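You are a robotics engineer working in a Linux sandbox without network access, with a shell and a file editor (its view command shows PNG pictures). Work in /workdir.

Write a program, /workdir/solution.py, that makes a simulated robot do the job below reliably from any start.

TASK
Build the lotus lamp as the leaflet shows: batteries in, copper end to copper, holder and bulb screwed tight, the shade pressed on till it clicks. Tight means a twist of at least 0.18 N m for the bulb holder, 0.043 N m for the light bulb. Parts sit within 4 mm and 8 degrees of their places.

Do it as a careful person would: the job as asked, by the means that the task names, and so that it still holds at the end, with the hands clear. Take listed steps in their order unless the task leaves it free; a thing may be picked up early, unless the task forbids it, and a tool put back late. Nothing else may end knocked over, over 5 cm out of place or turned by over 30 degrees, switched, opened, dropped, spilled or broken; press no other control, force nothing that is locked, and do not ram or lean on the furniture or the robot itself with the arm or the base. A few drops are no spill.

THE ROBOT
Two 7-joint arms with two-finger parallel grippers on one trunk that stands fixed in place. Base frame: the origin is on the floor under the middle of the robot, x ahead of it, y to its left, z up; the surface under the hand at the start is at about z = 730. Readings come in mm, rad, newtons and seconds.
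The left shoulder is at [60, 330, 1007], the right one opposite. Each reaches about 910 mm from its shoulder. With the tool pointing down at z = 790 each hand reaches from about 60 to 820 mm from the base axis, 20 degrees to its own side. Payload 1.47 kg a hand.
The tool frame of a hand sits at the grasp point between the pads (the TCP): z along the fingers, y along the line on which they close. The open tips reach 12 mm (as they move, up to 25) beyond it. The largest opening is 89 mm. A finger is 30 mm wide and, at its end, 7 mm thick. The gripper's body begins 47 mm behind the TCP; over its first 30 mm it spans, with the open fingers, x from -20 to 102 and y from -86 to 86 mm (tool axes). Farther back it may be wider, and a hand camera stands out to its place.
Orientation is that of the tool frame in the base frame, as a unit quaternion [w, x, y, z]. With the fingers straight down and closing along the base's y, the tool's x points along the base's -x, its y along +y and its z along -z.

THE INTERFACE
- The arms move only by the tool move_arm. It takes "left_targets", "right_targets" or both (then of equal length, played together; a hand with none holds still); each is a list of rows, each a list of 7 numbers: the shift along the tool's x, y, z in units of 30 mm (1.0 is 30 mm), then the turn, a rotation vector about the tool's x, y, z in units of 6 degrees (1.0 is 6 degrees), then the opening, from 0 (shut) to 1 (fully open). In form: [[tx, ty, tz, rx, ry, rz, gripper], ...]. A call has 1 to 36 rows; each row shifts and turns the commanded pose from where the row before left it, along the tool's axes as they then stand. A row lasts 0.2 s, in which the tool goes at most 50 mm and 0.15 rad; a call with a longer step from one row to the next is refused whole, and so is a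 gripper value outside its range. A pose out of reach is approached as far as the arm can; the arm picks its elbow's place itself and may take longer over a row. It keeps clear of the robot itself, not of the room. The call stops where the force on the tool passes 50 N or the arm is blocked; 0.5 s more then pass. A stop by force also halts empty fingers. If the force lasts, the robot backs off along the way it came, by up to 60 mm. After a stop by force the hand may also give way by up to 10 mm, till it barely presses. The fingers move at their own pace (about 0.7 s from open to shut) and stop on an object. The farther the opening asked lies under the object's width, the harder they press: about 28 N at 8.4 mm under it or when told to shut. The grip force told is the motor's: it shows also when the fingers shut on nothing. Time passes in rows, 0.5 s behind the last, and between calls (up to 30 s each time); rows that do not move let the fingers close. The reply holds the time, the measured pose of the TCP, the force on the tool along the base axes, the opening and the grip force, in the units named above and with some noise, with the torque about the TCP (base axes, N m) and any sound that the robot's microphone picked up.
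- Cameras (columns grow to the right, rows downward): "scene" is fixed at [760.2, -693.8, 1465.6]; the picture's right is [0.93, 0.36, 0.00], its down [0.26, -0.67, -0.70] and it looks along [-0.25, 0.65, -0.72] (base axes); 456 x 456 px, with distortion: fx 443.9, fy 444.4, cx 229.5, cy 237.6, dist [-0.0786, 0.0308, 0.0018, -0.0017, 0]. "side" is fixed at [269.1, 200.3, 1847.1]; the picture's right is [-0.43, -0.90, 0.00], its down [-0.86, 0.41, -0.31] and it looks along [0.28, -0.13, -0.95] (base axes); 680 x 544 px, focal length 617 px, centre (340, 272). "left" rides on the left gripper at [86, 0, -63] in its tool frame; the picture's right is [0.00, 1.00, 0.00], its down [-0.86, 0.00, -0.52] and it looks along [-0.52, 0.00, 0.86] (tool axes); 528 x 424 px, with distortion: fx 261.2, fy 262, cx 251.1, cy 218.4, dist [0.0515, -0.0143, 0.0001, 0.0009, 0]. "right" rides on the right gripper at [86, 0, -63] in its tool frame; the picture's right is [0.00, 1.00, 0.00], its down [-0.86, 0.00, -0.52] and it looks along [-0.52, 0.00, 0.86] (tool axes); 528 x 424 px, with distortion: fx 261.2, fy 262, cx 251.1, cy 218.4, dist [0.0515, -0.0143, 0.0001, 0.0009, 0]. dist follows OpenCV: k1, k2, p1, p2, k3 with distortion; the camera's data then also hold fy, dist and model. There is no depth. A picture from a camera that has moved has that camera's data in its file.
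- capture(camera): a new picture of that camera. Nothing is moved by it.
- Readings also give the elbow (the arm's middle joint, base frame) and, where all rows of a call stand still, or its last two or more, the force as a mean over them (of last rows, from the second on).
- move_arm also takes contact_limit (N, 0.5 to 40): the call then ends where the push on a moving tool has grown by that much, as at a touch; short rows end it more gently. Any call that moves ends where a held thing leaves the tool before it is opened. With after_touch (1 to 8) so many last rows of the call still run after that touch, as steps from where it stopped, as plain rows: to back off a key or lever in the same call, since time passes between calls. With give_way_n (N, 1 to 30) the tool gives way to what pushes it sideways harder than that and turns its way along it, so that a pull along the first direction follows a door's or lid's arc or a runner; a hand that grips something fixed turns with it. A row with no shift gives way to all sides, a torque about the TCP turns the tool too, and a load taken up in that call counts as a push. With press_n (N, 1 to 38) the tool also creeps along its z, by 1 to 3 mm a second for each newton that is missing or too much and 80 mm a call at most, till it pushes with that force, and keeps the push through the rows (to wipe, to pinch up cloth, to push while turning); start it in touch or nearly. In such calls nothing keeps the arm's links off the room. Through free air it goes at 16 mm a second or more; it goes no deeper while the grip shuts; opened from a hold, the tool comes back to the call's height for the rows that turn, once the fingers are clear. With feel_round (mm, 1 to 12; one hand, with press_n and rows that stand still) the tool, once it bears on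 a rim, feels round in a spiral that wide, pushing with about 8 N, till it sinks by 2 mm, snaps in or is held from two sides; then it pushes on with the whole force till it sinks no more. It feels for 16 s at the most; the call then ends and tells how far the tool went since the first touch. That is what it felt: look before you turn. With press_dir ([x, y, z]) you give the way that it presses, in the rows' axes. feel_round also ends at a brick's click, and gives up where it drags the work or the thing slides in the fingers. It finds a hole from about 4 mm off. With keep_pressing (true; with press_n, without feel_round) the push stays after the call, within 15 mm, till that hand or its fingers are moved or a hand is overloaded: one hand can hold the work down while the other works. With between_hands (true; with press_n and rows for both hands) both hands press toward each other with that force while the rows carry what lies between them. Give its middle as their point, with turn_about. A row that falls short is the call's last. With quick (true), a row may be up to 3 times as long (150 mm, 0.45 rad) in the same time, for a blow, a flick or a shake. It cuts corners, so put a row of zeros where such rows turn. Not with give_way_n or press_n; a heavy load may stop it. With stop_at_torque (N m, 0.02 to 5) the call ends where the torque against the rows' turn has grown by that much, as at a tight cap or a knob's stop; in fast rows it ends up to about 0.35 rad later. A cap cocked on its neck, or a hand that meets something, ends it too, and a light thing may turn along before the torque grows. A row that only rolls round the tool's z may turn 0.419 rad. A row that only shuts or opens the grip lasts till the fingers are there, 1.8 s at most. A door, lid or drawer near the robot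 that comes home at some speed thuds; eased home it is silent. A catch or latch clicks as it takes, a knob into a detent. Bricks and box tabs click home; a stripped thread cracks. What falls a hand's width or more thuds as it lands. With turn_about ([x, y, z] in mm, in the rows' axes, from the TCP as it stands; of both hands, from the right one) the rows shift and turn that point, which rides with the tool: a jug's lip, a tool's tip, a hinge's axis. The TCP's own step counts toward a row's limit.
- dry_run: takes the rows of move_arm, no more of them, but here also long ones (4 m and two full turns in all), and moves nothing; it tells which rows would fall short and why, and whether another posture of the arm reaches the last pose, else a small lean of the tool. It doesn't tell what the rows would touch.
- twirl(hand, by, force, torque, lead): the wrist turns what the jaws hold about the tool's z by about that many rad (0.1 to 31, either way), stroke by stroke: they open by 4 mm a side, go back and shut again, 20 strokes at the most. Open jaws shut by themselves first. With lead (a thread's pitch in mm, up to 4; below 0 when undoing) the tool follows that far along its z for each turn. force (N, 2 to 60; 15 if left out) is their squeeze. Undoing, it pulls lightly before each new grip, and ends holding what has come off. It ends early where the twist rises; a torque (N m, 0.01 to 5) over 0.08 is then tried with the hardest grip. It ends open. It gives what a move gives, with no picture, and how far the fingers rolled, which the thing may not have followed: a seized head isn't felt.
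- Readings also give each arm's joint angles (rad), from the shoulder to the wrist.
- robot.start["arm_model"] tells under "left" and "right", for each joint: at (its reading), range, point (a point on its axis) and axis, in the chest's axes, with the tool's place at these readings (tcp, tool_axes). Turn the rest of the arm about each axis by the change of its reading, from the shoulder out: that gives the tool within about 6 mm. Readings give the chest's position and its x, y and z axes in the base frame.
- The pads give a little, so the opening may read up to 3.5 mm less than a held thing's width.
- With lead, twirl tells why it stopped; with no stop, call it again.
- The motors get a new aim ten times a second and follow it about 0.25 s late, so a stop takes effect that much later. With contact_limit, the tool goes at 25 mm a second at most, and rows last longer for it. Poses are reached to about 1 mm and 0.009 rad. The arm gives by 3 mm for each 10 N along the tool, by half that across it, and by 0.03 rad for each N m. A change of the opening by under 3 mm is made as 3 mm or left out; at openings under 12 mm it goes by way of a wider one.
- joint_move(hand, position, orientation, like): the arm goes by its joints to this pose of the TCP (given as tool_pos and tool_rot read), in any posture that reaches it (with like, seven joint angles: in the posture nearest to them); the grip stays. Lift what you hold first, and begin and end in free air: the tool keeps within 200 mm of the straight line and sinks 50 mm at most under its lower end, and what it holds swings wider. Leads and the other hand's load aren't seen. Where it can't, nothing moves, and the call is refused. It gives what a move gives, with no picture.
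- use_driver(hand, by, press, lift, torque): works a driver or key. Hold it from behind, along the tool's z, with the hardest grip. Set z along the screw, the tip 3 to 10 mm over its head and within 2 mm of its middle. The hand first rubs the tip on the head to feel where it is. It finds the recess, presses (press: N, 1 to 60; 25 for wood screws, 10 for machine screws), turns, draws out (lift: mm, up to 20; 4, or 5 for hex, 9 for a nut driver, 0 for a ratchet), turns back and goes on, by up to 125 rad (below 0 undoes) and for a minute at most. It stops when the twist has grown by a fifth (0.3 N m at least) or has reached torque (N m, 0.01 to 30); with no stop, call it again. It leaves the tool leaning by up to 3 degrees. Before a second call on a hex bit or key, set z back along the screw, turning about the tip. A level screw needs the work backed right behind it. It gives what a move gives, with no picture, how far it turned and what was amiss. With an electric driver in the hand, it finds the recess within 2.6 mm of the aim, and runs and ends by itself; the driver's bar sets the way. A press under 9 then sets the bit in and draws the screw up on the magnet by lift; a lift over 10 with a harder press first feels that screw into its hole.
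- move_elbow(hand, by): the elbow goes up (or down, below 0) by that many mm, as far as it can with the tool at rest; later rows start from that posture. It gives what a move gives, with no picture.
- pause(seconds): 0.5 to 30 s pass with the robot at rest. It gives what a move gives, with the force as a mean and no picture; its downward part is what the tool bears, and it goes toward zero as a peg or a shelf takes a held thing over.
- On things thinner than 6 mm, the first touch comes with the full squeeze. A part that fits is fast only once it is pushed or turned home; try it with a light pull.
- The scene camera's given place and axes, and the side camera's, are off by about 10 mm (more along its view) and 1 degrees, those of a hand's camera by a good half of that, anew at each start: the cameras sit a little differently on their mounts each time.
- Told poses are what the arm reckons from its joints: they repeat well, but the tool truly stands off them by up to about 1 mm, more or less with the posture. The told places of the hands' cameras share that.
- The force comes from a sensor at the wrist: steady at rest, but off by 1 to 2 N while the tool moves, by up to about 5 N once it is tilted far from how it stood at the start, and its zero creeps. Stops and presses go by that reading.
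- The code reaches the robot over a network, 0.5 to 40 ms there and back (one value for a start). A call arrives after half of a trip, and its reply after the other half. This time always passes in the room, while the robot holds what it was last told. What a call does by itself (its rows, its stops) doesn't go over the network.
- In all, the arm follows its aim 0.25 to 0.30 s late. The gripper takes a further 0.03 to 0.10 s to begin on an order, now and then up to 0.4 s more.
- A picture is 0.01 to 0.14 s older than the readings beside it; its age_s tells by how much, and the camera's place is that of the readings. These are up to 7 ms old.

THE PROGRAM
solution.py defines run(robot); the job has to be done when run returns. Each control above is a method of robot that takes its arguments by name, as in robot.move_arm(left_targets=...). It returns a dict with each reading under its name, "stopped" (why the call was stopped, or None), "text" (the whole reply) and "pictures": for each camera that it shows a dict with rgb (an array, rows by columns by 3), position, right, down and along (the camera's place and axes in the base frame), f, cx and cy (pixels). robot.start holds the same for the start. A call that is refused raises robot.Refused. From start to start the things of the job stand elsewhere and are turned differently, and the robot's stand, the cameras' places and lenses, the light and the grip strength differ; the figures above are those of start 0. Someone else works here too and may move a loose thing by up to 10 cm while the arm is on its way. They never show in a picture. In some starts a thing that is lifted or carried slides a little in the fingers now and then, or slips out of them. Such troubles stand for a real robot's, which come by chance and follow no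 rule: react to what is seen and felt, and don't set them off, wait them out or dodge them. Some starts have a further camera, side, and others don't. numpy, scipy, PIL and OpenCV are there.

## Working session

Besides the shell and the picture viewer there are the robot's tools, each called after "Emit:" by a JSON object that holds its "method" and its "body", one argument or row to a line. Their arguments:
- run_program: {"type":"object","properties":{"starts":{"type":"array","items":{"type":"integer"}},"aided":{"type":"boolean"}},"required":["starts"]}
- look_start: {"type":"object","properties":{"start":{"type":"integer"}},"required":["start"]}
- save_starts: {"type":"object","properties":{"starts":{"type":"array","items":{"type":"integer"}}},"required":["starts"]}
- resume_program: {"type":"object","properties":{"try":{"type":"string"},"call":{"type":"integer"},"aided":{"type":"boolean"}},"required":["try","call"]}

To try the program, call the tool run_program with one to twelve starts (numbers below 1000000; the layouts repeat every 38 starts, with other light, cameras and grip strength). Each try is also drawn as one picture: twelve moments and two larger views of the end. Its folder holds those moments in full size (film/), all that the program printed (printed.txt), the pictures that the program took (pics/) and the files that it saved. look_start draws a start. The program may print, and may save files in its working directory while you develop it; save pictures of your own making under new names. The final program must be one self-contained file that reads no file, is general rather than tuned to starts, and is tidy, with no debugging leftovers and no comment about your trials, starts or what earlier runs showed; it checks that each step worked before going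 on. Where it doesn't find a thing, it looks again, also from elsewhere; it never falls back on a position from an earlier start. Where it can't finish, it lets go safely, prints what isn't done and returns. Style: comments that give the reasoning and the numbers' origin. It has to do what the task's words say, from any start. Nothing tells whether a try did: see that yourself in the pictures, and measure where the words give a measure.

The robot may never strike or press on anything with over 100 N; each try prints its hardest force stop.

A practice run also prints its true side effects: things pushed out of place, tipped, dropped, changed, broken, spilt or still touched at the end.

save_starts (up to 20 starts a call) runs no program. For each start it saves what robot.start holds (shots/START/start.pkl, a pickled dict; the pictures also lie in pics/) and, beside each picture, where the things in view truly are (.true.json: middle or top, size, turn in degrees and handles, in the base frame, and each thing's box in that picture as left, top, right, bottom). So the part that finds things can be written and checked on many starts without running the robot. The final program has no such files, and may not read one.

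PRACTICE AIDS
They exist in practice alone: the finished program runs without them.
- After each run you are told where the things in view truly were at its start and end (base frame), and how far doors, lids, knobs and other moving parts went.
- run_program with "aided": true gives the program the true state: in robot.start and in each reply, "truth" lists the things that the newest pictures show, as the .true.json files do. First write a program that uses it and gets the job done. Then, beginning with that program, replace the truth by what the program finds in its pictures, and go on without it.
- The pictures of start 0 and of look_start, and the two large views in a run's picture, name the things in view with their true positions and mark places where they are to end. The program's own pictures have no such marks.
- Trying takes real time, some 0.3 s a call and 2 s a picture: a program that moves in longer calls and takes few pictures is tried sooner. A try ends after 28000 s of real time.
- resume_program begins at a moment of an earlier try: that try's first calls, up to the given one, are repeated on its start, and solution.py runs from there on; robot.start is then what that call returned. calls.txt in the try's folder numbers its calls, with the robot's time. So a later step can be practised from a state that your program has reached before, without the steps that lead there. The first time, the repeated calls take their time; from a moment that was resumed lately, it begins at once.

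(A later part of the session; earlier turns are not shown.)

```bash
cd /workdir && cat src/j_job.py
```

```text
# ---------------------------------------------------------------- the steps of the job

class Job(Bench):
    def steps(self):
        """The leaflet's steps in their order, each as its name, a method and that method's arguments."""
        steps = [("the first battery", self.insert_battery, 1), ("the second battery", self.insert_battery, -1)]
        for kind, seat, yaw in STACK:
            steps.append((f"the {kind.name} at {seat} mm", self.put_on, kind, seat, yaw))
            # The torques asked lie 40 % over those that count as tight; the pitches were measured.
            if kind is HOLDER:
                steps.append(("tightening the bulb holder", self.tighten, kind, seat, 1.25, 0.25))
            if kind is BULB:
                steps.append(("tightening the light bulb", self.tighten, kind, seat, 2.8, 0.06))
        return steps + [("pressing the shade home", self.press_shade)]

    # ---- the lamp's place

    def best_stand(self):
        """A place for the lamp on the bare table that both hands reach from above, and a turn for the batteries."""
        grid, here = self.map.grid, self.lamp.frame[:3, 3]
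        parts = self.map.distances(self.map.footprint(np.vstack([thing.cloud for thing in self.loose] + [grid[0, :1]])))
        # Each part needs a hand that reaches both it and the lamp. A hand that only watches stands 100 mm nearer.
        reach = np.max([arm.distance(grid) for arm in self.arms], axis=0) - 100
        for thing in (thing for thing in self.loose if thing.kind is not STAND):
            able = [self.nearest(thing.centre)] + [arm for arm in self.arms if arm.distance(thing.centre) < 600]
            reach = np.maximum(reach, np.min([arm.distance(grid) for arm in able], axis=0))
        # Straight down and above the stem, a hand reaches 660 mm; beside the lamp it needs 170 mm to work.
        cost = 0.4 * np.maximum(reach - 560, 0) + 5 * np.maximum(reach - 645, 0) + 0.3 * np.maximum(170 - parts, 0)
        cost += 0.5 * np.maximum(430 - grid[..., 0], 0)
        for thing in self.loose:        # the more often a part has been missed, the more the lamp gives way to it
            tries = len(self.misses(thing))
            cost += tries ** 2 * np.maximum(155 + 15 * tries - np.linalg.norm(grid - thing.centre, axis=2), 0)
        for space, least in ((parts, 72), (self.map.distances(self.map.boards), 64),
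                             (self.map.distances(~self.map.table), 85)):
            cost += 20 * np.maximum(least - space, 0)
        flat = self.lamp.frame[2, 3] < TABLE + 1
        spot = here
        if not flat or cost[self.map.cells(here)] > cost.min() + (40 if self.lamp.count(BATTERY) else 15):
            # It is carried just above the boards, so its way must not lead nearer to a part than it stands.
            least = min(64, parts[self.map.cells(here)] - 3)
            spots = grid.reshape(-1, 3)[np.argsort(cost, axis=None)[:6000]]
            spot = next((s for s in spots if parts[self.map.cells(np.linspace(here, s, 40))].min() > least), here)
            spot = spot if not flat or np.linalg.norm((spot - here)[:2]) > 12 else here
        yaw = bearing(self.lamp.frame[:3, 0])
        if self.lamp.count(BATTERY) < 2:
            # With the cradles across the nearer arm's line, that hand can lean along them from either end.
            off = wrap(self.nearest(spot).heading(spot) + 90 - yaw, 180)
            yaw += off if abs(off) > 20 or spot is not here else 0
        return pose([*spot[:2], TABLE], turn(UP * yaw))

    def stand_lamp(self):
        """Moves the lamp to its best place, if it is not there, by its stem or else by the bulb holder."""
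        goal = self.best_stand()
        say("  stand", self.lamp.frame[:3, 3], round(bearing(self.lamp.frame[:3, 0])), "->", goal[:3, 3], round(bearing(goal[:3, 0])))  # DBG
        if np.allclose(goal, self.lamp.frame, atol=[0.05, 0.05, 0.05, 1], rtol=0):
            return
        arm = self.nearest(self.lamp.frame[:3, 3])
        self.measure_lamp(arm)
        goal = self.best_stand()
        handle = next((part for part in self.lamp.parts if part.kind is HOLDER), self.lamp.parts[1])
        rest = np.vstack([part.cloud for part in self.lamp.parts if part is not handle])
        room = self.room(arm, lamp=carry(self.lamp.frame, rest))
        for _, hand, width in room.grasps(arm, Thing(handle.kind, self.lamp.frame @ handle.frame)):
            end = goal @ inverse(self.lamp.frame) @ hand
            if abs(hand[:3, 1] @ self.lamp.frame[:3, 2]) < 0.02 and arm.strain(end) < 5:
                break
        else:
            return print("There is no way to grip the lamp, so it stays where it is.")
        say("    grasp", arm.side, hand[:3, 3], hand[:3, 2], round(arm.roll(hand)), round(arm.roll(end)))  # DBG
        self.travel(arm, arm.drawn_in(shifted(hand, UP * 45)), width + 20, [hand, end])
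        if self.lamp.locate([arm.look()], 5) > 5:
            raise Trouble("the lamp has been moved")
        if arm.touch(hand, 4):
            raise Trouble("the fingers met something above the lamp")
        arm.fingers(0)
        say("    gap", arm.gap)  # DBG
        if abs(arm.gap - width) > 4:
            raise Trouble("the fingers did not close on the lamp")
        try:
            # The arm sags 4 mm under the lamp's 12 N, which leaves 4 mm above the boards.
            arm.move(shifted(hand, UP * 14), step=5, free=False)
            say("    lifted", arm.force, arm.pose[:3, 3])  # DBG
            arm.move(shifted(end, UP * 14), step=8, free=False)
        finally:
            arm.touch(shifted(arm.command, UP * (end[2, 3] - arm.command[2, 3])), 16, 2)
            self.lamp.frame = arm.command @ inverse(end) @ goal
            self.lamp.frame = pose([*self.lamp.frame[:2, 3], TABLE], turn(UP * bearing(self.lamp.frame[:3, 0])))
            self.let_go(arm, 20)
            self.rise(arm)

    # ---- batteries

    def cradle_poses(self, arm, part, seat, margin):
        """Hand poses that lay a battery, sitting so in the tool, in its seat: (tipped, level), or None.

        The hand is rolled about the battery, as little as it takes to keep the margin from the stem.
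        """
        room, boxes, axis = self.room(arm), gripper_boxes(14), seat[:3, 2]
        stem, across = carry(self.lamp.frame, STEM.cloud), np.cross(axis, UP)
        flat_end = carry(seat, -25 * UP)
        tip = pose(flat_end, turn(9 * across)) @ pose(-flat_end)
        hands = [seat @ pose(rot=turn(UP * spin)) @ inverse(part) for spin in range(0, 360, 3)]
        hands = [hand for hand in hands if hand[2, 2] < 0 and abs(hand[2, 1]) < 0.4]
        for hand in sorted(hands, key=lambda hand: abs(hand[2, 1])):
            both = [shifted(tip @ hand, UP * 8), shifted(hand, UP * 3)]
            behind = shifted(hand, UP * 25 - 40 * unit(hand[:3, 2] * [1, 1, 0]))
            easy = arm.strain(hand) < 15 and arm.stretch(behind) < 636
            if easy and all(box_distance(each, boxes, stem) > margin and room.headroom(each, boxes) > 0
                            and room.clearance(arm, each, boxes[6:]) > margin + 1 for each in both):
                return tip @ hand, hand
        return None

    def insert_battery(self, side):
        arm = self.nearest(self.lamp.frame[:3, 3])
        if self.placed is None:
            copper = self.lamp.copper_end(side, self.measure_lamp(arm))
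            seat = pose([0, side * CRADLE, 21], turn([0, 90 * copper, 0]))
            arm = self.fetch(BATTERY, lambda arm, part: self.cradle_poses(arm, part, self.lamp.frame @ seat, 4.5))
            self.make_way(arm, self.lamp.frame[:3, 3])
            if not any(self.lay_battery(arm, seat) for _ in range(4)):
                raise Trouble("the battery does not go into its cradle")
            # A finger that bears on the foot would jam as it opens.
            arm.move(shifted(arm.command, UP * 2), free=False)
            self.let_go(arm, 4.5)
            self.placed = Thing(BATTERY, seat)
            self.back_from_cradle(arm)
        seat = self.placed.frame
        views = self.look_at(arm, carry(self.lamp.frame, seat[:3, 3]), 240)
        self.lamp.locate(views)
        frame, score = best_fit(BATTERY, self.lamp.frame @ seat, views, 0.6)
        off, self.placed = inverse(self.lamp.frame @ seat) @ frame, None
        say("    SEAT battery", round(score, 2), off[:3, 3], off[:3, 2])  # DBG
        draw(BATTERY.shape, frame, views, "seat")  # DBG
        if score < 0.4:
            raise Trouble("the battery is not in its cradle")
        if np.linalg.norm(off[:3, 3]) > 3.5 or off[2, 2] < np.cos(np.radians(6)):
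            self.loose.append(Thing(BATTERY, frame))
            raise Askew("the battery does not lie right in its cradle")
        self.lamp.add(BATTERY, seat)

    @staticmethod
    def back_from_cradle(arm):
        """Draws the hand out past the stem; only then may it swerve toward the shoulder."""
        back = -unit(arm.command[:3, 2] * [1, 1, 0])
        arm.move(shifted(arm.command, UP * 18), shifted(arm.command, UP * 22 + back * 28),
                 arm.drawn_in(shifted(arm.command, UP * 45 + back * 95)), step=15)

    def lay_battery(self, arm, seat):
        """The plates leave only 1.6 mm of play, so the flat end goes in first and feels its way to its plate."""
        part = self.held[1]

        def poses():
            for margin in (4, 3, 2):
                found = self.cradle_poses(arm, part.frame, self.lamp.frame @ seat, margin)
                if found:
                    return found
            raise Trouble("the hand cannot reach the cradle with the battery")

        # The hand comes from behind, where the camera sees the foot past the fingers: first from above the stem.
        for behind, above in ((95, 235), (40, 25)):
            hand = poses()[1]
            back = -unit(hand[:3, 2] * [1, 1, 0])
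            if above > 100:
                self.travel(arm, arm.drawn_in(shifted(hand, back * behind + UP * above)))
            else:
                self.travel(arm, arm.drawn_in(shifted(hand, back * 100 + UP * 50)), then=[hand])
                arm.move(shifted(hand, back * behind + UP * above), step=30)
            view = arm.look()
            self.check_grip([view])
            view.hide(self.carried().cloud)
            moved = self.lamp.locate([view])
            draw(self.lamp, self.lamp.frame, [view], "foot")  # DBG
            if moved > 15:
                return False
        tipped, hand = poses()
        plate = -(self.lamp.frame @ seat)[:3, 2]
        arm.move(shifted(tipped, UP * 20 - plate * 4), step=15)
        arm.touch(shifted(tipped, UP * 8 - plate * 4), 5, 2)
        if arm.stopped: say("    stopped above the cradle", arm.pose[:3, 3] - tipped[:3, 3])  # DBG
        arm.touch(shifted(arm.command, plate * 6.5), 4, 0.8)
        along = plate * ((arm.pose - tipped)[:3, 3] @ plate - 0.7)
        say("    slid", bool(arm.stopped), (arm.pose - tipped)[:3, 3] @ plate, arm.force)  # DBG
        arm.move(shifted(hand, along + UP * 8), step=2, free=False)
        arm.touch(shifted(hand, along - UP), 6, 1.5)
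        high = (arm.pose - hand)[2, 3]
        say("    lowered", round(high, 1), arm.force, "roll", round(np.degrees(np.arcsin(hand[2, 1]))))  # DBG
        if high > 4.5:
            self.back_from_cradle(arm)
        return high <= 4.5

    # ---- the parts on the stem

    @staticmethod
    def rim(kind):
        """The height at which a part's underside meets what it goes onto: the holder's neck or the stem's top."""
        return 249 if kind in (BULB, SHADE) else STEM_TOP

    @staticmethod
    def release(kind):
        """How far the fingers open to let a part go. Round the crown, the inner petals leave little room."""
        return 4.5 if kind is CROWN else 8

    def placing(self, arm, kind, part, seat, yaw, reserve):
        """The part's frame on the lamp, in that of its equal turns which is best for the hand, or None.

        With reserve, room is left for a part that comes to sit a little otherwise in the fingers than planned.
        """
        boxes = np.concatenate([gripper_boxes(kind.grips[0][0] + more) for more in (0, 4)])
        watcher, room = hand_cloud(self.post(self.other(arm))), self.room(arm)
        options = []
        for spin in np.arange(0, 360, kind.period or 10):
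            target = pose(UP * seat, turn(UP * (yaw + spin - 90)))
            hand = self.lamp.frame @ target @ inverse(part)
            high = shifted(hand, UP * (self.lamp.top + 15 - seat))
            # With the camera's side toward the watcher, the watcher sees the part between the fingers.
            cost = arm.strain(high) + abs(wrap(split(hand[:3, :3])[1] + 90 * arm.sign)) / 15
            options.append((cost + 2 * (40 - box_distance(high, boxes, watcher)), hand, target))
        for cost, hand, target in sorted(options, key=lambda option: option[0])[:6]:
            entered = shifted(hand, UP * max(0, self.rim(kind) - 7 - seat - 6 * (kind is SHADE)))
            if (cost < (55 if reserve else 120) and box_distance(entered, boxes, self.lamp.cloud) > reserve - 0.5
                    and room.wrist_room(arm, entered) > 15 + 15 * reserve):
                return target
        return None

    def put_on(self, kind, seat, yaw):
        if self.placed is None:
            self.bring(kind, seat, yaw)
        self.check_seat(kind, self.placed.frame)

    def bring(self, kind, seat, yaw):
        """Fetches a part and lets it go on the lamp."""
        # An upright hand meets the stem's top with the part at 170. What slides on from there may turn as it lands.
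        fall = max(0, 170 - seat) / (2 if kind.period else 4)
        arm = self.fetch(kind, lambda arm, part: self.placing(arm, kind, part, seat, yaw, True) is not None, fall)
        part = self.held[1]
        for each in self.arms:
            each.heard = ""
        # How it was taken is known better than pictures tell it, so at first only a clear slide counts.
        for least in (4.5, 4.5, 0, 0, 0):
            target = self.placing(arm, kind, part.frame, seat, yaw, False)
            if target is None:
                raise Trouble(f"the hand cannot reach the lamp with the {kind.name}")
            # It rises to the lamp's height well beside it, in case the lamp has been moved.
            hover = shifted(self.lamp.frame @ target @ inverse(part.frame), UP * (self.lamp.top + 15 - seat))
            onward = [hover, shifted(hover, -UP * 35)]
            self.travel(arm, arm.drawn_in(shifted(hover, 130 * level(68 * arm.sign))), then=onward)
            self.to_post(self.other(arm))
            self.travel(arm, hover, then=onward[1:])
            views = [self.watch(), arm.look()]
            if self.find_lamp_past(views[0]) < 15:
                self.check_grip(views, least)
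                if self.thread(arm, target):
                    break
        else:
            raise Trouble(f"the {kind.name} does not go onto the lamp")
        self.let_go(arm, self.release(kind))
        self.placed, self.doubted = Thing(kind, target), False
        self.rise(arm)

    def find_lamp_past(self, view, least=1.5):
        """Follows the lamp in the watcher's picture, past the carried part; tells how far it has moved."""
        clear = view.clear.copy()
        if self.held:
            view.hide(self.carried().cloud)
        moved = self.lamp.locate([view], least)
        draw(self.lamp, self.lamp.frame, [view], "watch")  # DBG
        view.clear = clear
        return moved

    def thread(self, arm, target):
        """Lowers the carried part onto the lamp as far as the hand can follow; true if it is on."""
        part, seat = self.held[1], target[2, 3]
        hand, rim = self.lamp.frame @ target @ inverse(part.frame), self.rim(part.kind)

        def height():
            return self.carried().frame[2, 3] - self.lamp.frame[2, 3]

        boxes = np.concatenate([gripper_boxes(arm.gap + more) for more in (0, self.release(part.kind))])
        room, lowest = self.room(arm), rim - 7
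        while lowest > seat - 1:
            deeper = shifted(hand, UP * (lowest - 2 - seat))
            if min(box_distance(deeper, boxes, room.points), room.headroom(deeper, boxes) - 5,
                   room.wrist_room(arm, deeper) - 20) <= 0:
                break
            lowest -= 2
        arm.move(shifted(hand, UP * (np.flatnonzero(self.lamp.girth).max() + 5 - seat)), step=15)
        free, home = arm.force, seat + PROUD.get(part.kind, 0) + 2.5
        for goal in (max(lowest, rim - 12), lowest, lowest):
            if height() < goal + 1.5:
                continue
            stopped = arm.touch(shifted(arm.command, UP * (goal - height())), 7, 5)
            say("    going to", goal, stopped, round(height(), 1), arm.force - free)  # DBG
            # A part may catch on the top or where the thread ends, at 210. Lower down, feeling would drag the lamp.
            if stopped and height() > max(home, 195):
                before = arm.pose  # DBG
                arm.press(8, feel_round=3.5)
                say("    FELT", round(height(), 1), (arm.pose - before)[:3, 3], arm.stopped[25:80], arm.force - free)  # DBG
            if height() > rim - 3.5 or (stopped and height() < home):
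                break
            # Hand and lamp together give about 0.3 mm for each newton sideways; that much is taken off.
            arm.command = shifted(arm.command, 0.3 * (arm.force - free) * [1, 1, 0])
        # Only if the lamp still stands under the part has the way down been the stem's.
        self.find_lamp_past(self.watch(), 3)
        beside = np.linalg.norm((self.carried().frame - self.lamp.frame)[:2, 3])
        say("    down to", round(height(), 1), "beside", (self.carried().frame - self.lamp.frame)[:2, 3])  # DBG
        # A part that has stuck on the thread is cocked and would stay there.
        if height() < min(rim - 3.5, max(home + 6, lowest + 3, 200)) and beside < 6:
            return True
        self.rise(arm)
        return False

    def measure_part(self, kind, target):
        """How a part on the lamp stands, in the lamp's frame, and its agreement with both hands' pictures."""
        self.take_over(self.worker or self.nearest(self.lamp.frame[:3, 3]))
        views = [self.watch(), self.worker.look()]
        score, frame = 0.0, self.lamp.frame @ target
        # It may have turned as it fell, or have stopped short.
        guesses = [frame @ pose(rot=turn(UP * by)) for by in np.arange(0, kind.period or 1, 12)]
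        guesses += [shifted(frame, UP * by) for by in np.arange(8, STEM_TOP - target[2, 3], 8)]
        for guess in guesses:
            guess = fit(kind.shape, guess, views, 5.0, (1, 1, 4, 2, 2, 10))
            agreed = agreement(kind.shape, guess, views)
            if agreed > score + 0.08:
                score, frame = agreed, guess
            if score > (0.6 if kind.period else 0.45):
                break
        if score < 0.45:        # or it may hang on the stem's top, cocked
            top = shifted(guesses[0], UP * (self.rim(kind) - 5 - target[2, 3]))
            guess, agreed = best_fit(kind, top, views, 0.6)
            if agreed > 0.5 and np.linalg.norm((guess - top)[:3, 3]) < 15:
                score, frame = agreed, guess
        draw(kind.shape, frame, views, "seat")  # DBG
        frame = inverse(self.lamp.frame) @ frame
        say("    SEAT", kind.name, round(score, 2), (frame - target)[:3, 3], turn_vector(frame[:3, :3] @ target[:3, :3].T))  # DBG
        return frame, score

    def check_seat(self, kind, target):
        """Accepts the part within half of the 4 mm and 8 degrees allowed; else it is set right."""
        loose = PROUD.get(kind, 0)
        for tries_left in (3, 2, 1, 0):
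            frame, score = self.measure_part(kind, shifted(target, UP * loose))
            if score < 0.35:
                # The lamp may have been moved, so the part counts as lost only if a fresh look does not show it.
                self.placed, self.doubted = None if self.doubted else self.placed, True
                raise Trouble(f"the {kind.name} is not to be seen on the lamp")
            high = frame[2, 3] - target[2, 3] - loose
            turned_by = wrap(bearing(frame[:3, 0]) - bearing(target[:3, 0]), kind.period) if kind.period else 0
            if high < 2.5 + loose / 2 and abs(turned_by) < (4 if tries_left else 7):
                self.placed = None
                self.lamp.add(kind, target @ pose(rot=turn(UP * turned_by)))
                # Each new part shifts the watcher's fit a little. A large shift means that the lamp has moved.
                self.worker = self.worker if self.align_watcher() < 5 else None
                return
            if tries_left:
                self.set_right(Thing(kind, self.lamp.frame @ frame), high, turned_by)
        raise Trouble(f"the {kind.name} does not sit as it should")

    def set_right(self, thing, high, turned_by):
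        """Takes a part where it sits on the stem, rights it if it is cocked, turns it back and lowers it."""
        arm, hub = self.worker, np.r_[self.lamp.frame[:2, 3], thing.centre[2]]
        tilt = swing(thing.frame[:3, 2], self.lamp.frame[:3, 2])
        change = pose(hub - UP * high, turn(-UP * turned_by) @ turn(tilt * (np.linalg.norm(tilt) > 4))) @ pose(-hub)
        grasp = self.plan_grasp(arm, thing, lambda arm, part: arm.strain(change @ thing.frame @ inverse(part)) < 20)
        if grasp is None:
            self.take_over(self.other(arm))
            raise Askew(f"the {arm.side} hand cannot grip the {thing.kind.name} on the lamp")
        self.grip(arm, thing, *grasp[1:])
        end = change @ arm.command
        arm.move(shifted(end, UP * (high + 1)), step=3, free=False)
        arm.touch(end, 7)
        self.let_go(arm)
        self.rise(arm)

    def over_lamp(self, height, gap):
        """Brings the working hand, pointing down, above the lamp; returns its pose at that height of the TCP."""
        self.take_over(self.worker or self.nearest(self.lamp.frame[:3, 3]))
        arm = self.worker
        for _ in range(3):
            hand = pose(carry(self.lamp.frame, UP * height), tool(arm.heading(self.lamp.frame[:3, 3])))
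            above = shifted(hand, UP * (self.lamp.top + 45 - height))
            self.to_post(self.other(arm))
            self.travel(arm, above, gap, [hand])
            if self.find_lamp_past(self.watch()) < 2:
                return hand
        raise Trouble("the lamp does not stand still")

    def tighten(self, kind, seat, pitch, torque):
        width, low, _ = kind.grips[0]
        hand = self.over_lamp(seat + PROUD[kind] + low + fingertip(width), width + 12)
        arm = self.worker
        if arm.touch(hand, 4):
            raise Trouble(f"the fingers met the {kind.name}")
        # Three calls turn it twice as far as its thread is long.
        tight = any(arm.twirl(by=4.5 * PROUD[kind] / pitch, force=15, torque=torque, lead=pitch) for _ in range(3))
        self.rise(arm)
        frame = self.measure_part(kind, pose(UP * seat))[0]
        if not tight or frame[2, 3] > seat + 2.5:
            raise Trouble(f"the {kind.name} is not screwed home")

    def press_shade(self):
        """Pushes on the shade's tip, which the nearly shut fingers straddle, till it clicks in."""
        def clicked():
            return any(sound in arm.heard for arm in self.arms for sound in ("snap", "click"))

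        if clicked():
            return
        hand = self.over_lamp(STACK[-1][1] + SHADE.height + 12, 12)
        arm = self.worker
        arm.touch(hand, 4)
        # The stretched arm gives 0.3 to 0.6 mm for each newton, so steps of 2 mm reach 44 N, under the stop at 50.
        start, free = arm.command, arm.force[2]
        for depth in range(2, 32, 2):
            arm.run([shifted(start, -UP * depth)] * 2)
            say("    press", arm.pose[2, 3], arm.force, arm.heard)  # DBG
            if clicked() or arm.stopped or arm.force[2] - free > 42:
                break
        if arm.stopped:
            arm.lose_track()
        # The fingers open only once the push is off.
        arm.run([start] * 3)
        arm.lose_track()
        arm.fingers(50)
        self.rise(arm)
        self.measure_part(SHADE, pose(UP * STACK[-1][1]))  # DBG
        if not clicked():
            raise Trouble("the shade has not clicked")


def run(robot):
    job = Job(robot)
    failing = (Trouble, robot.Refused, ValueError, IndexError, cv2.error)      # the last three from senseless pictures
    steps, fresh, failures = job.steps(), False, 0
    steps, fresh = resume(job, steps)  # DBG
    while steps and failures < 10:
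        name, step, *arguments = steps[0]
        say("==", name, "at", clock())  # DBG
        try:
            if not fresh:
                job.clear_hands()
                job.survey()
                # A part that is not yet checked, screwed or pressed home must not be shaken or lifted by.
                if job.placed is None and step in (job.insert_battery, job.put_on):
                    job.stand_lamp()
                fresh = True
            snap(job, name, len(steps))  # DBG
            step(*arguments)
            steps, failures, job.missed = steps[1:], 0, []
        except failing as trouble:
            print(f"At {name}: {trouble}.")
            say("!! TROUBLE", trouble, where())  # DBG
            snap(job, "TROUBLE " + str(trouble))  # DBG
            if enough(): return  # DBG
            fresh, failures = isinstance(trouble, Askew), failures + 1
    try:
        job.clear_hands()
    except failing as trouble:
        print(f"At the end: {trouble}.")
    print("Not done: " + ", ".join(step[0] for step in steps) + "." if steps else "The lamp is built.")
```

```bash
cd /workdir && cat src/i_bench.py
```

```text
# ---------------------------------------------------------------- looking, fetching and putting down

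# Big and strongly coloured parts are sought first, so that their ground is ruled out for the plain ones.
SUPPLY = {COVER: 1, LARGE: 1, MEDIUM: 1, LEAF: 2, CALYX: 1, SHADE: 1, BATTERY: 2, HOLDER: 1, CROWN: 1,
          SLEEVE: 3, SMALL: 1, BULB: 1, SPACER: 2, STAND: 1}

# Where a hand's camera goes to see its half of the table: x, distance from the middle, yaw and lean.
# The wide spread of yaws is what tells how the camera sits on the hand.
LOOKOUTS = [(540, 430, -45, 15), (540, 240, 30, 15), (600, 200, -10, 52), (530, 30, 45, 25),
            (720, 40, 10, 38), (720, 240, -25, 31), (680, 260, 0, 0), (700, 450, 25, 31)]


class Bench:
    """What is known of the table, and the two arms at it: one works, the other watches the lamp."""

    def __init__(self, robot):
        self.arms = [Arm(robot, "left"), Arm(robot, "right")]
        self.lamp = self.leaflet = self.map = None
        self.loose, self.refuted = [], []
        self.missed = []                                # failed tries at the next part: its place, the tool's axes
        self.worker, self.skew = None, np.zeros(3)      # skew: how far the watcher sees the lamp off the worker's view
        self.held = None                                # the arm and its part, with the part's frame in the tool's
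        self.origin = None                              # that part as it lay
        self.placed = None                              # a part let go but not yet checked, with its seat on the lamp
        self.doubted = False                            # that part has not been seen there at the first look

    def other(self, arm):
        return self.arms[1 - self.arms.index(arm)]

    def holds(self, arm):
        return self.held is not None and self.held[0] is arm

    def nearest(self, point):
        return min(self.arms, key=lambda arm: arm.distance(point))

    def ground(self, points):
        on_foot = np.linalg.norm(points[..., :2] - self.lamp.frame[:2, 3], axis=-1) < FOOT.radius + 1
        return np.where(on_foot, self.lamp.frame[2, 3] + FOOT.height, self.map.ground(points))

    def room(self, arm, without=None, lamp=None):
        # The leaflet's marks don't reach to its edges, so they are spread by 45 mm in its plane.
        leaflet = [self.leaflet + [0.5 * z, y, z] for y in (-45, 0, 45) for z in (-45, 0, 45)]
        clouds = [thing.cloud for thing in self.loose if thing is not without]
        clouds += [self.other(arm).cloud(), self.lamp.cloud if lamp is None else lamp]
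        return Room(self.ground, clouds + leaflet)

    def survey(self):
        """Looks over the whole table from above the lamp's height and finds the lamp and the loose parts."""
        self.worker, views, marks = None, [], []
        for arm in self.arms:
            arm.rest()
        for arm in self.arms:
            taken = []
            for x, y, yaw, lean in LOOKOUTS:
                eye = np.array([x, 85 + y * arm.sign, 0.0])
                rot = tool(arm.heading(eye) + yaw * arm.sign, lean)
                arm.move(pose([*(eye - rot @ CAMERA)[:2], TABLE + 325], rot), gap=FULL_GAP)
                taken.append(arm.look())
            arm.rest()
            if self.leaflet is None:
                arm.mount, seen = calibrate(taken)
                marks.append(seen)
                say("  mount", arm.mount)  # DBG
            for view in taken:
                view.correct(arm.mount)
            views += taken
        if self.leaflet is None:
            self.leaflet = leaflet_marks(np.vstack(marks))
        lamp = self.lamp or self.find_lamp(views)
        lamp.locate(sorted(views, key=lambda view: np.linalg.norm(view.eye - lamp.frame[:3, 3]))[:4])
        self.lamp = lamp
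        for view in views:
            view.hide(lamp.cloud[lamp.body[:, 2] > 40])
        self.map = Map(views, self.leaflet)
        self.map.free &= ~self.map.footprint(lamp.cloud[lamp.body[:, 2] < 40], 2)
        used = [part.kind for part in lamp.parts + [self.placed] if part]
        self.loose = [thing for kind, count in SUPPLY.items() if count > used.count(kind)
                      for thing in self.map.find(kind, count - used.count(kind), self.refuted)]
        for thing in self.loose: say("  ", thing.kind.name, thing.centre, thing.frame[:3, 2], thing.why)  # DBG

    def find_lamp(self, views):
        for foot in Map(views, self.leaflet).find(FOOT, 1):
            lamp = Lamp(pose([*foot.centre[:2], TABLE]))
            lamp.frame = lamp.search(sorted(views, key=lambda view: np.linalg.norm(view.eye - foot.centre))[:4])[1]
            return lamp
        raise Trouble("the lamp's foot is not to be seen")

    def travel(self, arm, goal, gap=None, then=()):
        """Takes the hand to the goal by a clear way, after which it can also reach the poses in then."""
        boxes, bare, lamp = gripper_boxes(max(arm.gap, gap or 0)), gripper_boxes(gap or arm.gap), self.lamp.cloud
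        if self.holds(arm):
            cloud = self.held[1].cloud
            boxes = np.concatenate([boxes, [[cloud.min(0), cloud.max(0)]]])

        def spares_lamp(route):     # as in a grasp, the hand's generous boxes may graze it by 3 mm
            clear = all(box_distance(hand, bare, lamp) > -3.5 for hand in arm.path(route, 15))  # DBG
            if not clear: say("      refused", [each[:3, 3].round() for each in route])  # DBG
            return all(box_distance(hand, bare, lamp) > -3.5 for hand in arm.path(route, 15))

        for attempt in range(3):
            routes = self.room(arm).routes(arm, goal, boxes, self.holds(arm))
            for route in itertools.islice(filter(spares_lamp, routes), 4):
                if arm.can_reach(*route, *then):
                    return arm.move(*route, gap=gap)
            say("    NO ROUTE", arm.side, goal[:3, 3], arm.joints)  # DBG
            # The elbow may have wandered into a corner of its range, or the other arm may be in the way.
            if attempt == 0:
                arm.rest()
            elif not self.holds(self.other(arm)):
                self.other(arm).rest(28)
        raise Trouble(f"the {arm.side} hand cannot get there")

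    def make_way(self, arm, point):
        """Takes the other arm away if it is low or near the point, unless it has to watch the lamp there."""
        other = self.other(arm)
        if np.linalg.norm((other.pose - self.post(other))[:3, 3]) < 25 and self.lamp.count(BATTERY) == 2 \
                and (point[1] - self.lamp.frame[1, 3]) * other.sign < 20:
            return
        if other.pose[2, 3] < TABLE + 320 or np.linalg.norm(other.pose[:2, 3] - point[:2]) < 290:
            other.rest(28 * (other.distance(point) < 450))

    def look_at(self, arm, point, distance, along=UP):
        self.make_way(arm, point)
        if arm.wound_up:
            say("    wound up", arm.side, arm.joints.round())  # DBG
            arm.rest()
        # The lamp must not hide the point, unless it is a point of the lamp.
        beside = np.linalg.norm(point[:2] - self.lamp.frame[:2, 3]) > FOOT.radius
        screen = self.lamp.cloud[beside & (self.lamp.body[:, 2] > 45)]
        hands = self.room(arm).viewpoints(arm, point, distance, screen, along)
        if hands is None:
            raise Trouble(f"the {arm.side} hand finds no place to look from")
        views = []
        for hand in sorted(hands, key=lambda hand: np.linalg.norm(hand[:3, 3] - arm.pose[:3, 3])):
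            self.travel(arm, hand, FULL_GAP)
            views.append(arm.look())
        return views

    def measure_lamp(self, arm):
        """Finds the lamp with this arm's own camera, whose errors its later moves share."""
        views = self.look_at(arm, carry(self.lamp.frame, UP * 0.65 * self.lamp.top), 190 + 0.35 * self.lamp.top)
        if self.lamp.locate(views) > 25:
            return self.measure_lamp(arm)
        return views

    def post(self, arm):
        """Where an arm stands to watch the lamp: clear of the other hand, with the foot and the top in its picture."""
        return pose(self.lamp.frame[:3, 3] + [0, 215 * arm.sign, 330], tool(90 * arm.sign, -20))

    def take_over(self, arm):
        """Makes this arm the one that works at the lamp, and the other its watcher."""
        if self.worker is not arm:
            self.worker, self.skew = None, np.zeros(3)
            self.to_post(self.other(arm))
            self.measure_lamp(arm)
            self.worker = arm
            if self.align_watcher() > 8:
                raise Trouble("the two cameras disagree on where the lamp stands")

    def align_watcher(self):
        """Takes what the watcher now sees of the lamp for its known place; tells by how much that differed."""
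        seen = self.lamp.match(self.lamp.frame, [self.watch()], 5.0, (30, 30, 2, 0.03, 0.03, 5))[1]
        change = (seen - self.lamp.frame)[:3, 3]
        self.skew = self.skew + change
        say("    skew", self.skew)  # DBG
        return np.linalg.norm(change)

    def to_post(self, arm):
        if np.linalg.norm((arm.pose - self.post(arm))[:3, 3]) > 25:
            self.travel(arm, self.post(arm), FULL_GAP)

    def watch(self):
        """The watcher's picture, without what the working hand covers."""
        self.to_post(self.other(self.worker))
        view = self.other(self.worker).look()
        view.eye = view.eye - self.skew
        view.hide_hand(self.worker.pose, self.worker.gap)
        return view

    def inspect(self, arm, thing):
        """Corrects the thing's frame from two close pictures, and two more if it is tipped and shows badly."""
        kind, distance = thing.kind, 165 + thing.kind.radius / 2
        views = self.look_at(arm, thing.centre, distance)
        frame, score = best_fit(kind, thing.frame, views, 0.78)
        if 0.3 < score < 0.72 and abs(frame[2, 2]) < 0.95:
            say("    weak", round(score, 2), frame[:3, 2])  # DBG
            views += self.look_at(arm, thing.centre, distance, frame[:3, 2])
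            frame, score = best_fit(kind, frame, views, 0.78)
        say("    inspect", round(score, 2), carry(frame, kind.shape.middle), frame[:3, 2], carry(frame, kind.shape.middle) - thing.centre)  # DBG
        draw(kind.shape, frame, views, "inspect " + kind.name)  # DBG
        if score < 0.5:
            self.refuted.append(thing.centre)
            raise Trouble(f"the {kind.name} is not where it was seen")
        thing.frame = frame

    def misses(self, thing):
        return [rot for place, rot in self.missed if np.linalg.norm(place - thing.centre) < 25]

    def plan_grasp(self, arm, thing, suits, fall=0):
        """The best grasp that suits what is to be done with the part, as (cost, hand, width), or None."""
        for grasp in itertools.islice(self.room(arm, thing).grasps(arm, thing, fall, self.misses(thing)), 80):
            if suits(arm, inverse(grasp[1]) @ upright_in(grasp[1], thing)):
                return grasp
        return None

    def fetch(self, kind, suits, fall=0):
        """Takes up a part of the kind, in a way for which suits(arm, the part's frame in the tool's) holds."""
        things, stand = [thing for thing in self.loose if thing.kind is kind], self.lamp.frame[:3, 3]
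        if not things:
            raise Trouble(f"no {kind.name} is to be seen")
        # Of like parts the one nearest to the lamp goes first, before leaves and petals spread toward it.
        thing = min(things, key=lambda thing: (len(self.misses(thing)), np.linalg.norm(thing.centre - stand)))
        watched = kind is not BATTERY
        arm = self.nearest(thing.centre if watched else stand)
        self.missed.append((thing.centre, np.eye(3)))       # it counts as missed till it is in the fingers
        if watched:
            self.take_over(arm)
        self.inspect(arm, thing)
        grasp = self.plan_grasp(arm, thing, suits, fall)
        if grasp is None or grasp[0] > 30:
            self.to_post(arm)       # out of the other hand's way
            second = self.plan_grasp(self.other(arm), thing, suits, fall)
            say("    other arm", grasp and grasp[0], second and second[0])  # DBG
            if second and (grasp is None or second[0] + 12 < grasp[0]):
                arm = self.other(arm)
                if watched:
                    self.take_over(arm)
                self.inspect(arm, thing)
                grasp = self.plan_grasp(arm, thing, suits, fall)
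        if grasp is None:
            raise Trouble(f"there is no way to grip the {kind.name}")
        say("    cost", round(grasp[0], 1))  # DBG
        self.grip(arm, thing, *grasp[1:])
        self.loose.remove(thing)
        arm.move(arm.drawn_in(shifted(arm.command, UP * 25)), step=15)
        arm.move(arm.drawn_in(shifted(arm.command, UP * 45)))
        return arm

    def grip(self, arm, thing, hand, width):
        kind = thing.kind
        thing.frame = upright_in(hand, thing)
        grip = inverse(thing.frame) @ hand  # DBG
        say("    grasp", arm.side, hand[:3, 3], hand[:3, 2], round(arm.roll(hand)), "in part", grip[:3, 3], grip[:3, 2])  # DBG
        self.missed.append((thing.centre, hand[:3, :3]))
        self.travel(arm, hand @ pose([0, 0, -45]), width + 9, [hand])
        # Someone may have moved it meanwhile, so it is looked at once more from right above.
        last = arm.look()
        # That picture also shares the arm's error at the grasp. It tells little along its line of sight.
        before, axes = thing.centre, turn(swing(UP, unit(last.eye - thing.centre)))
        thing.frame = fit(kind.shape, thing.frame, [last], 3.0, (2, 2, 0.3, 0.7, 0.7, 0.7), axes)
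        score = agreement(kind.shape, thing.frame, [last])
        say("    last look", round(score, 2), thing.centre - before)  # DBG
        draw(kind.shape, thing.frame, [last], "last")  # DBG
        if score < 0.3:
            raise Trouble(f"the {kind.name} has moved")
        hand = shifted(hand, thing.centre - before)
        arm.move(hand @ pose([0, 0, -20]))
        if arm.touch(hand, 4):
            say("    touched", round((inverse(arm.pose) @ hand)[2, 3], 1))  # DBG
            # Between petals the fingers go deeper once they have been narrowed.
            arm.fingers(width + 3.5)
            arm.touch(hand, 4, 1.5)
            say("    then", round((inverse(arm.pose) @ hand)[2, 3], 1), arm.force)  # DBG
            if (inverse(arm.pose) @ hand)[2, 3] > 5:
                raise Trouble(f"the fingers met something beside the {kind.name}")
        arm.fingers(0)
        say("    gap", arm.gap, arm.squeeze, arm.force)  # DBG
        if not -4 < arm.gap - width < 3:
            raise Trouble(f"the fingers did not close on the {kind.name}")
        # The pads centre the part and turn its axis along them.
        frame = inverse(arm.pose) @ thing.frame
        axis, middle = frame[:3, 2], carry(frame, UP * np.mean(kind.grips[0][1:]))
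        frame = pose(middle * [1, 0, 1], turn(swing(axis, unit(axis * [1, 0, 1])))) @ shifted(frame, -middle)
        self.held, self.origin = (arm, Thing(kind, frame)), thing

    def check_grip(self, views, least=0.0):
        """Measures how the part sits in the fingers, since it may have slid; a slide under least mm is ignored."""
        arm, part = self.held
        guess, closing = arm.pose @ part.frame, arm.pose[:3, 1]
        across = unit(np.cross(closing, guess[:3, 2]))
        axes = np.c_[across, closing, np.cross(across, closing)]
        pivot, frame, score = carry(guess, UP * np.mean(part.kind.grips[0][1:])), guess, -1.0
        # Between the pads it can only slide, and turn about the line on which they close.
        for by in (0, 9, -9, 18, -18, 30, -30):
            start = pose(pivot, turn(closing * by)) @ shifted(guess, -pivot)
            found = fit(part.kind.shape, start, views, 4.0, (3, 0.5, 3, 1.5, 8, 8), axes)
            agreed = agreement(part.kind.shape, found, views)
            if agreed > score + 0.07:
                frame, score = found, agreed
            if score > 0.6:
                break
        say("    in hand", round(score, 2), (carry(frame, part.kind.shape.middle) - carry(guess, part.kind.shape.middle)) @ axes, turn_vector(frame[:3, :3] @ guess[:3, :3].T) @ axes, arm.gap)  # DBG
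        draw(part.kind.shape, frame, views, "in hand")  # DBG
        if arm.gap < 5 or score < 0.25:
            raise Trouble(f"the {part.kind.name} is not in the fingers as it was taken")
        if np.linalg.norm(Thing(part.kind, frame).cloud - self.carried().cloud, axis=1).max() > least:
            say("    ACCEPTED")  # DBG
            part.frame = inverse(arm.pose) @ frame

    def carried(self):
        arm, part = self.held
        return Thing(part.kind, arm.pose @ part.frame)

    def let_go(self, arm, room=8):
        arm.fingers(min(arm.gap + room, FULL_GAP))
        self.held = None

    def rise(self, arm):
        """Lifts the hand clear; near the lamp straight up, till the fingers and their load are above it."""
        lowest = min(arm.pose[2, 3] - 25, self.carried().cloud[:, 2].min() if self.held else np.inf)
        near = np.linalg.norm((arm.pose - self.lamp.frame)[:2, 3]) < 110
        lift = (self.lamp.frame[2, 3] + self.lamp.top + 12 if near else TABLE + 70) - lowest
        if lift > 0:
            goal = shifted(arm.command, UP * lift)
            arm.move(goal if near and arm.stretch(goal) < 640 else arm.drawn_in(goal), step=25)

    def put_back(self):
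        """Sets the part in the fingers down where it came from."""
        arm, part = self.held
        arm.fingers(0)
        if arm.gap > 5:
            self.rise(arm)
            hand = self.origin.frame @ inverse(part.frame)
            self.travel(arm, arm.drawn_in(shifted(hand, UP * 70)), then=[hand])
            arm.move(shifted(hand, UP * 15))
            arm.touch(shifted(hand, -UP), 4)
        self.let_go(arm)

    def clear_hands(self):
        """Brings both hands to rest, empty, from wherever a step has left them."""
        if self.held:
            try:
                self.put_back()
            except Trouble as trouble:
                print(f"Setting a part down: {trouble}.")
                arm = self.held[0]
                arm.touch(shifted(arm.command, UP * (TABLE - self.carried().cloud[:, 2].min())), 4)
                self.let_go(arm)
        for arm in sorted(self.arms, key=lambda arm: -arm.pose[2, 3]):
            if arm.squeeze > 5:
                self.let_go(arm)
            if self.lamp:
                self.rise(arm)
            arm.rest()
```

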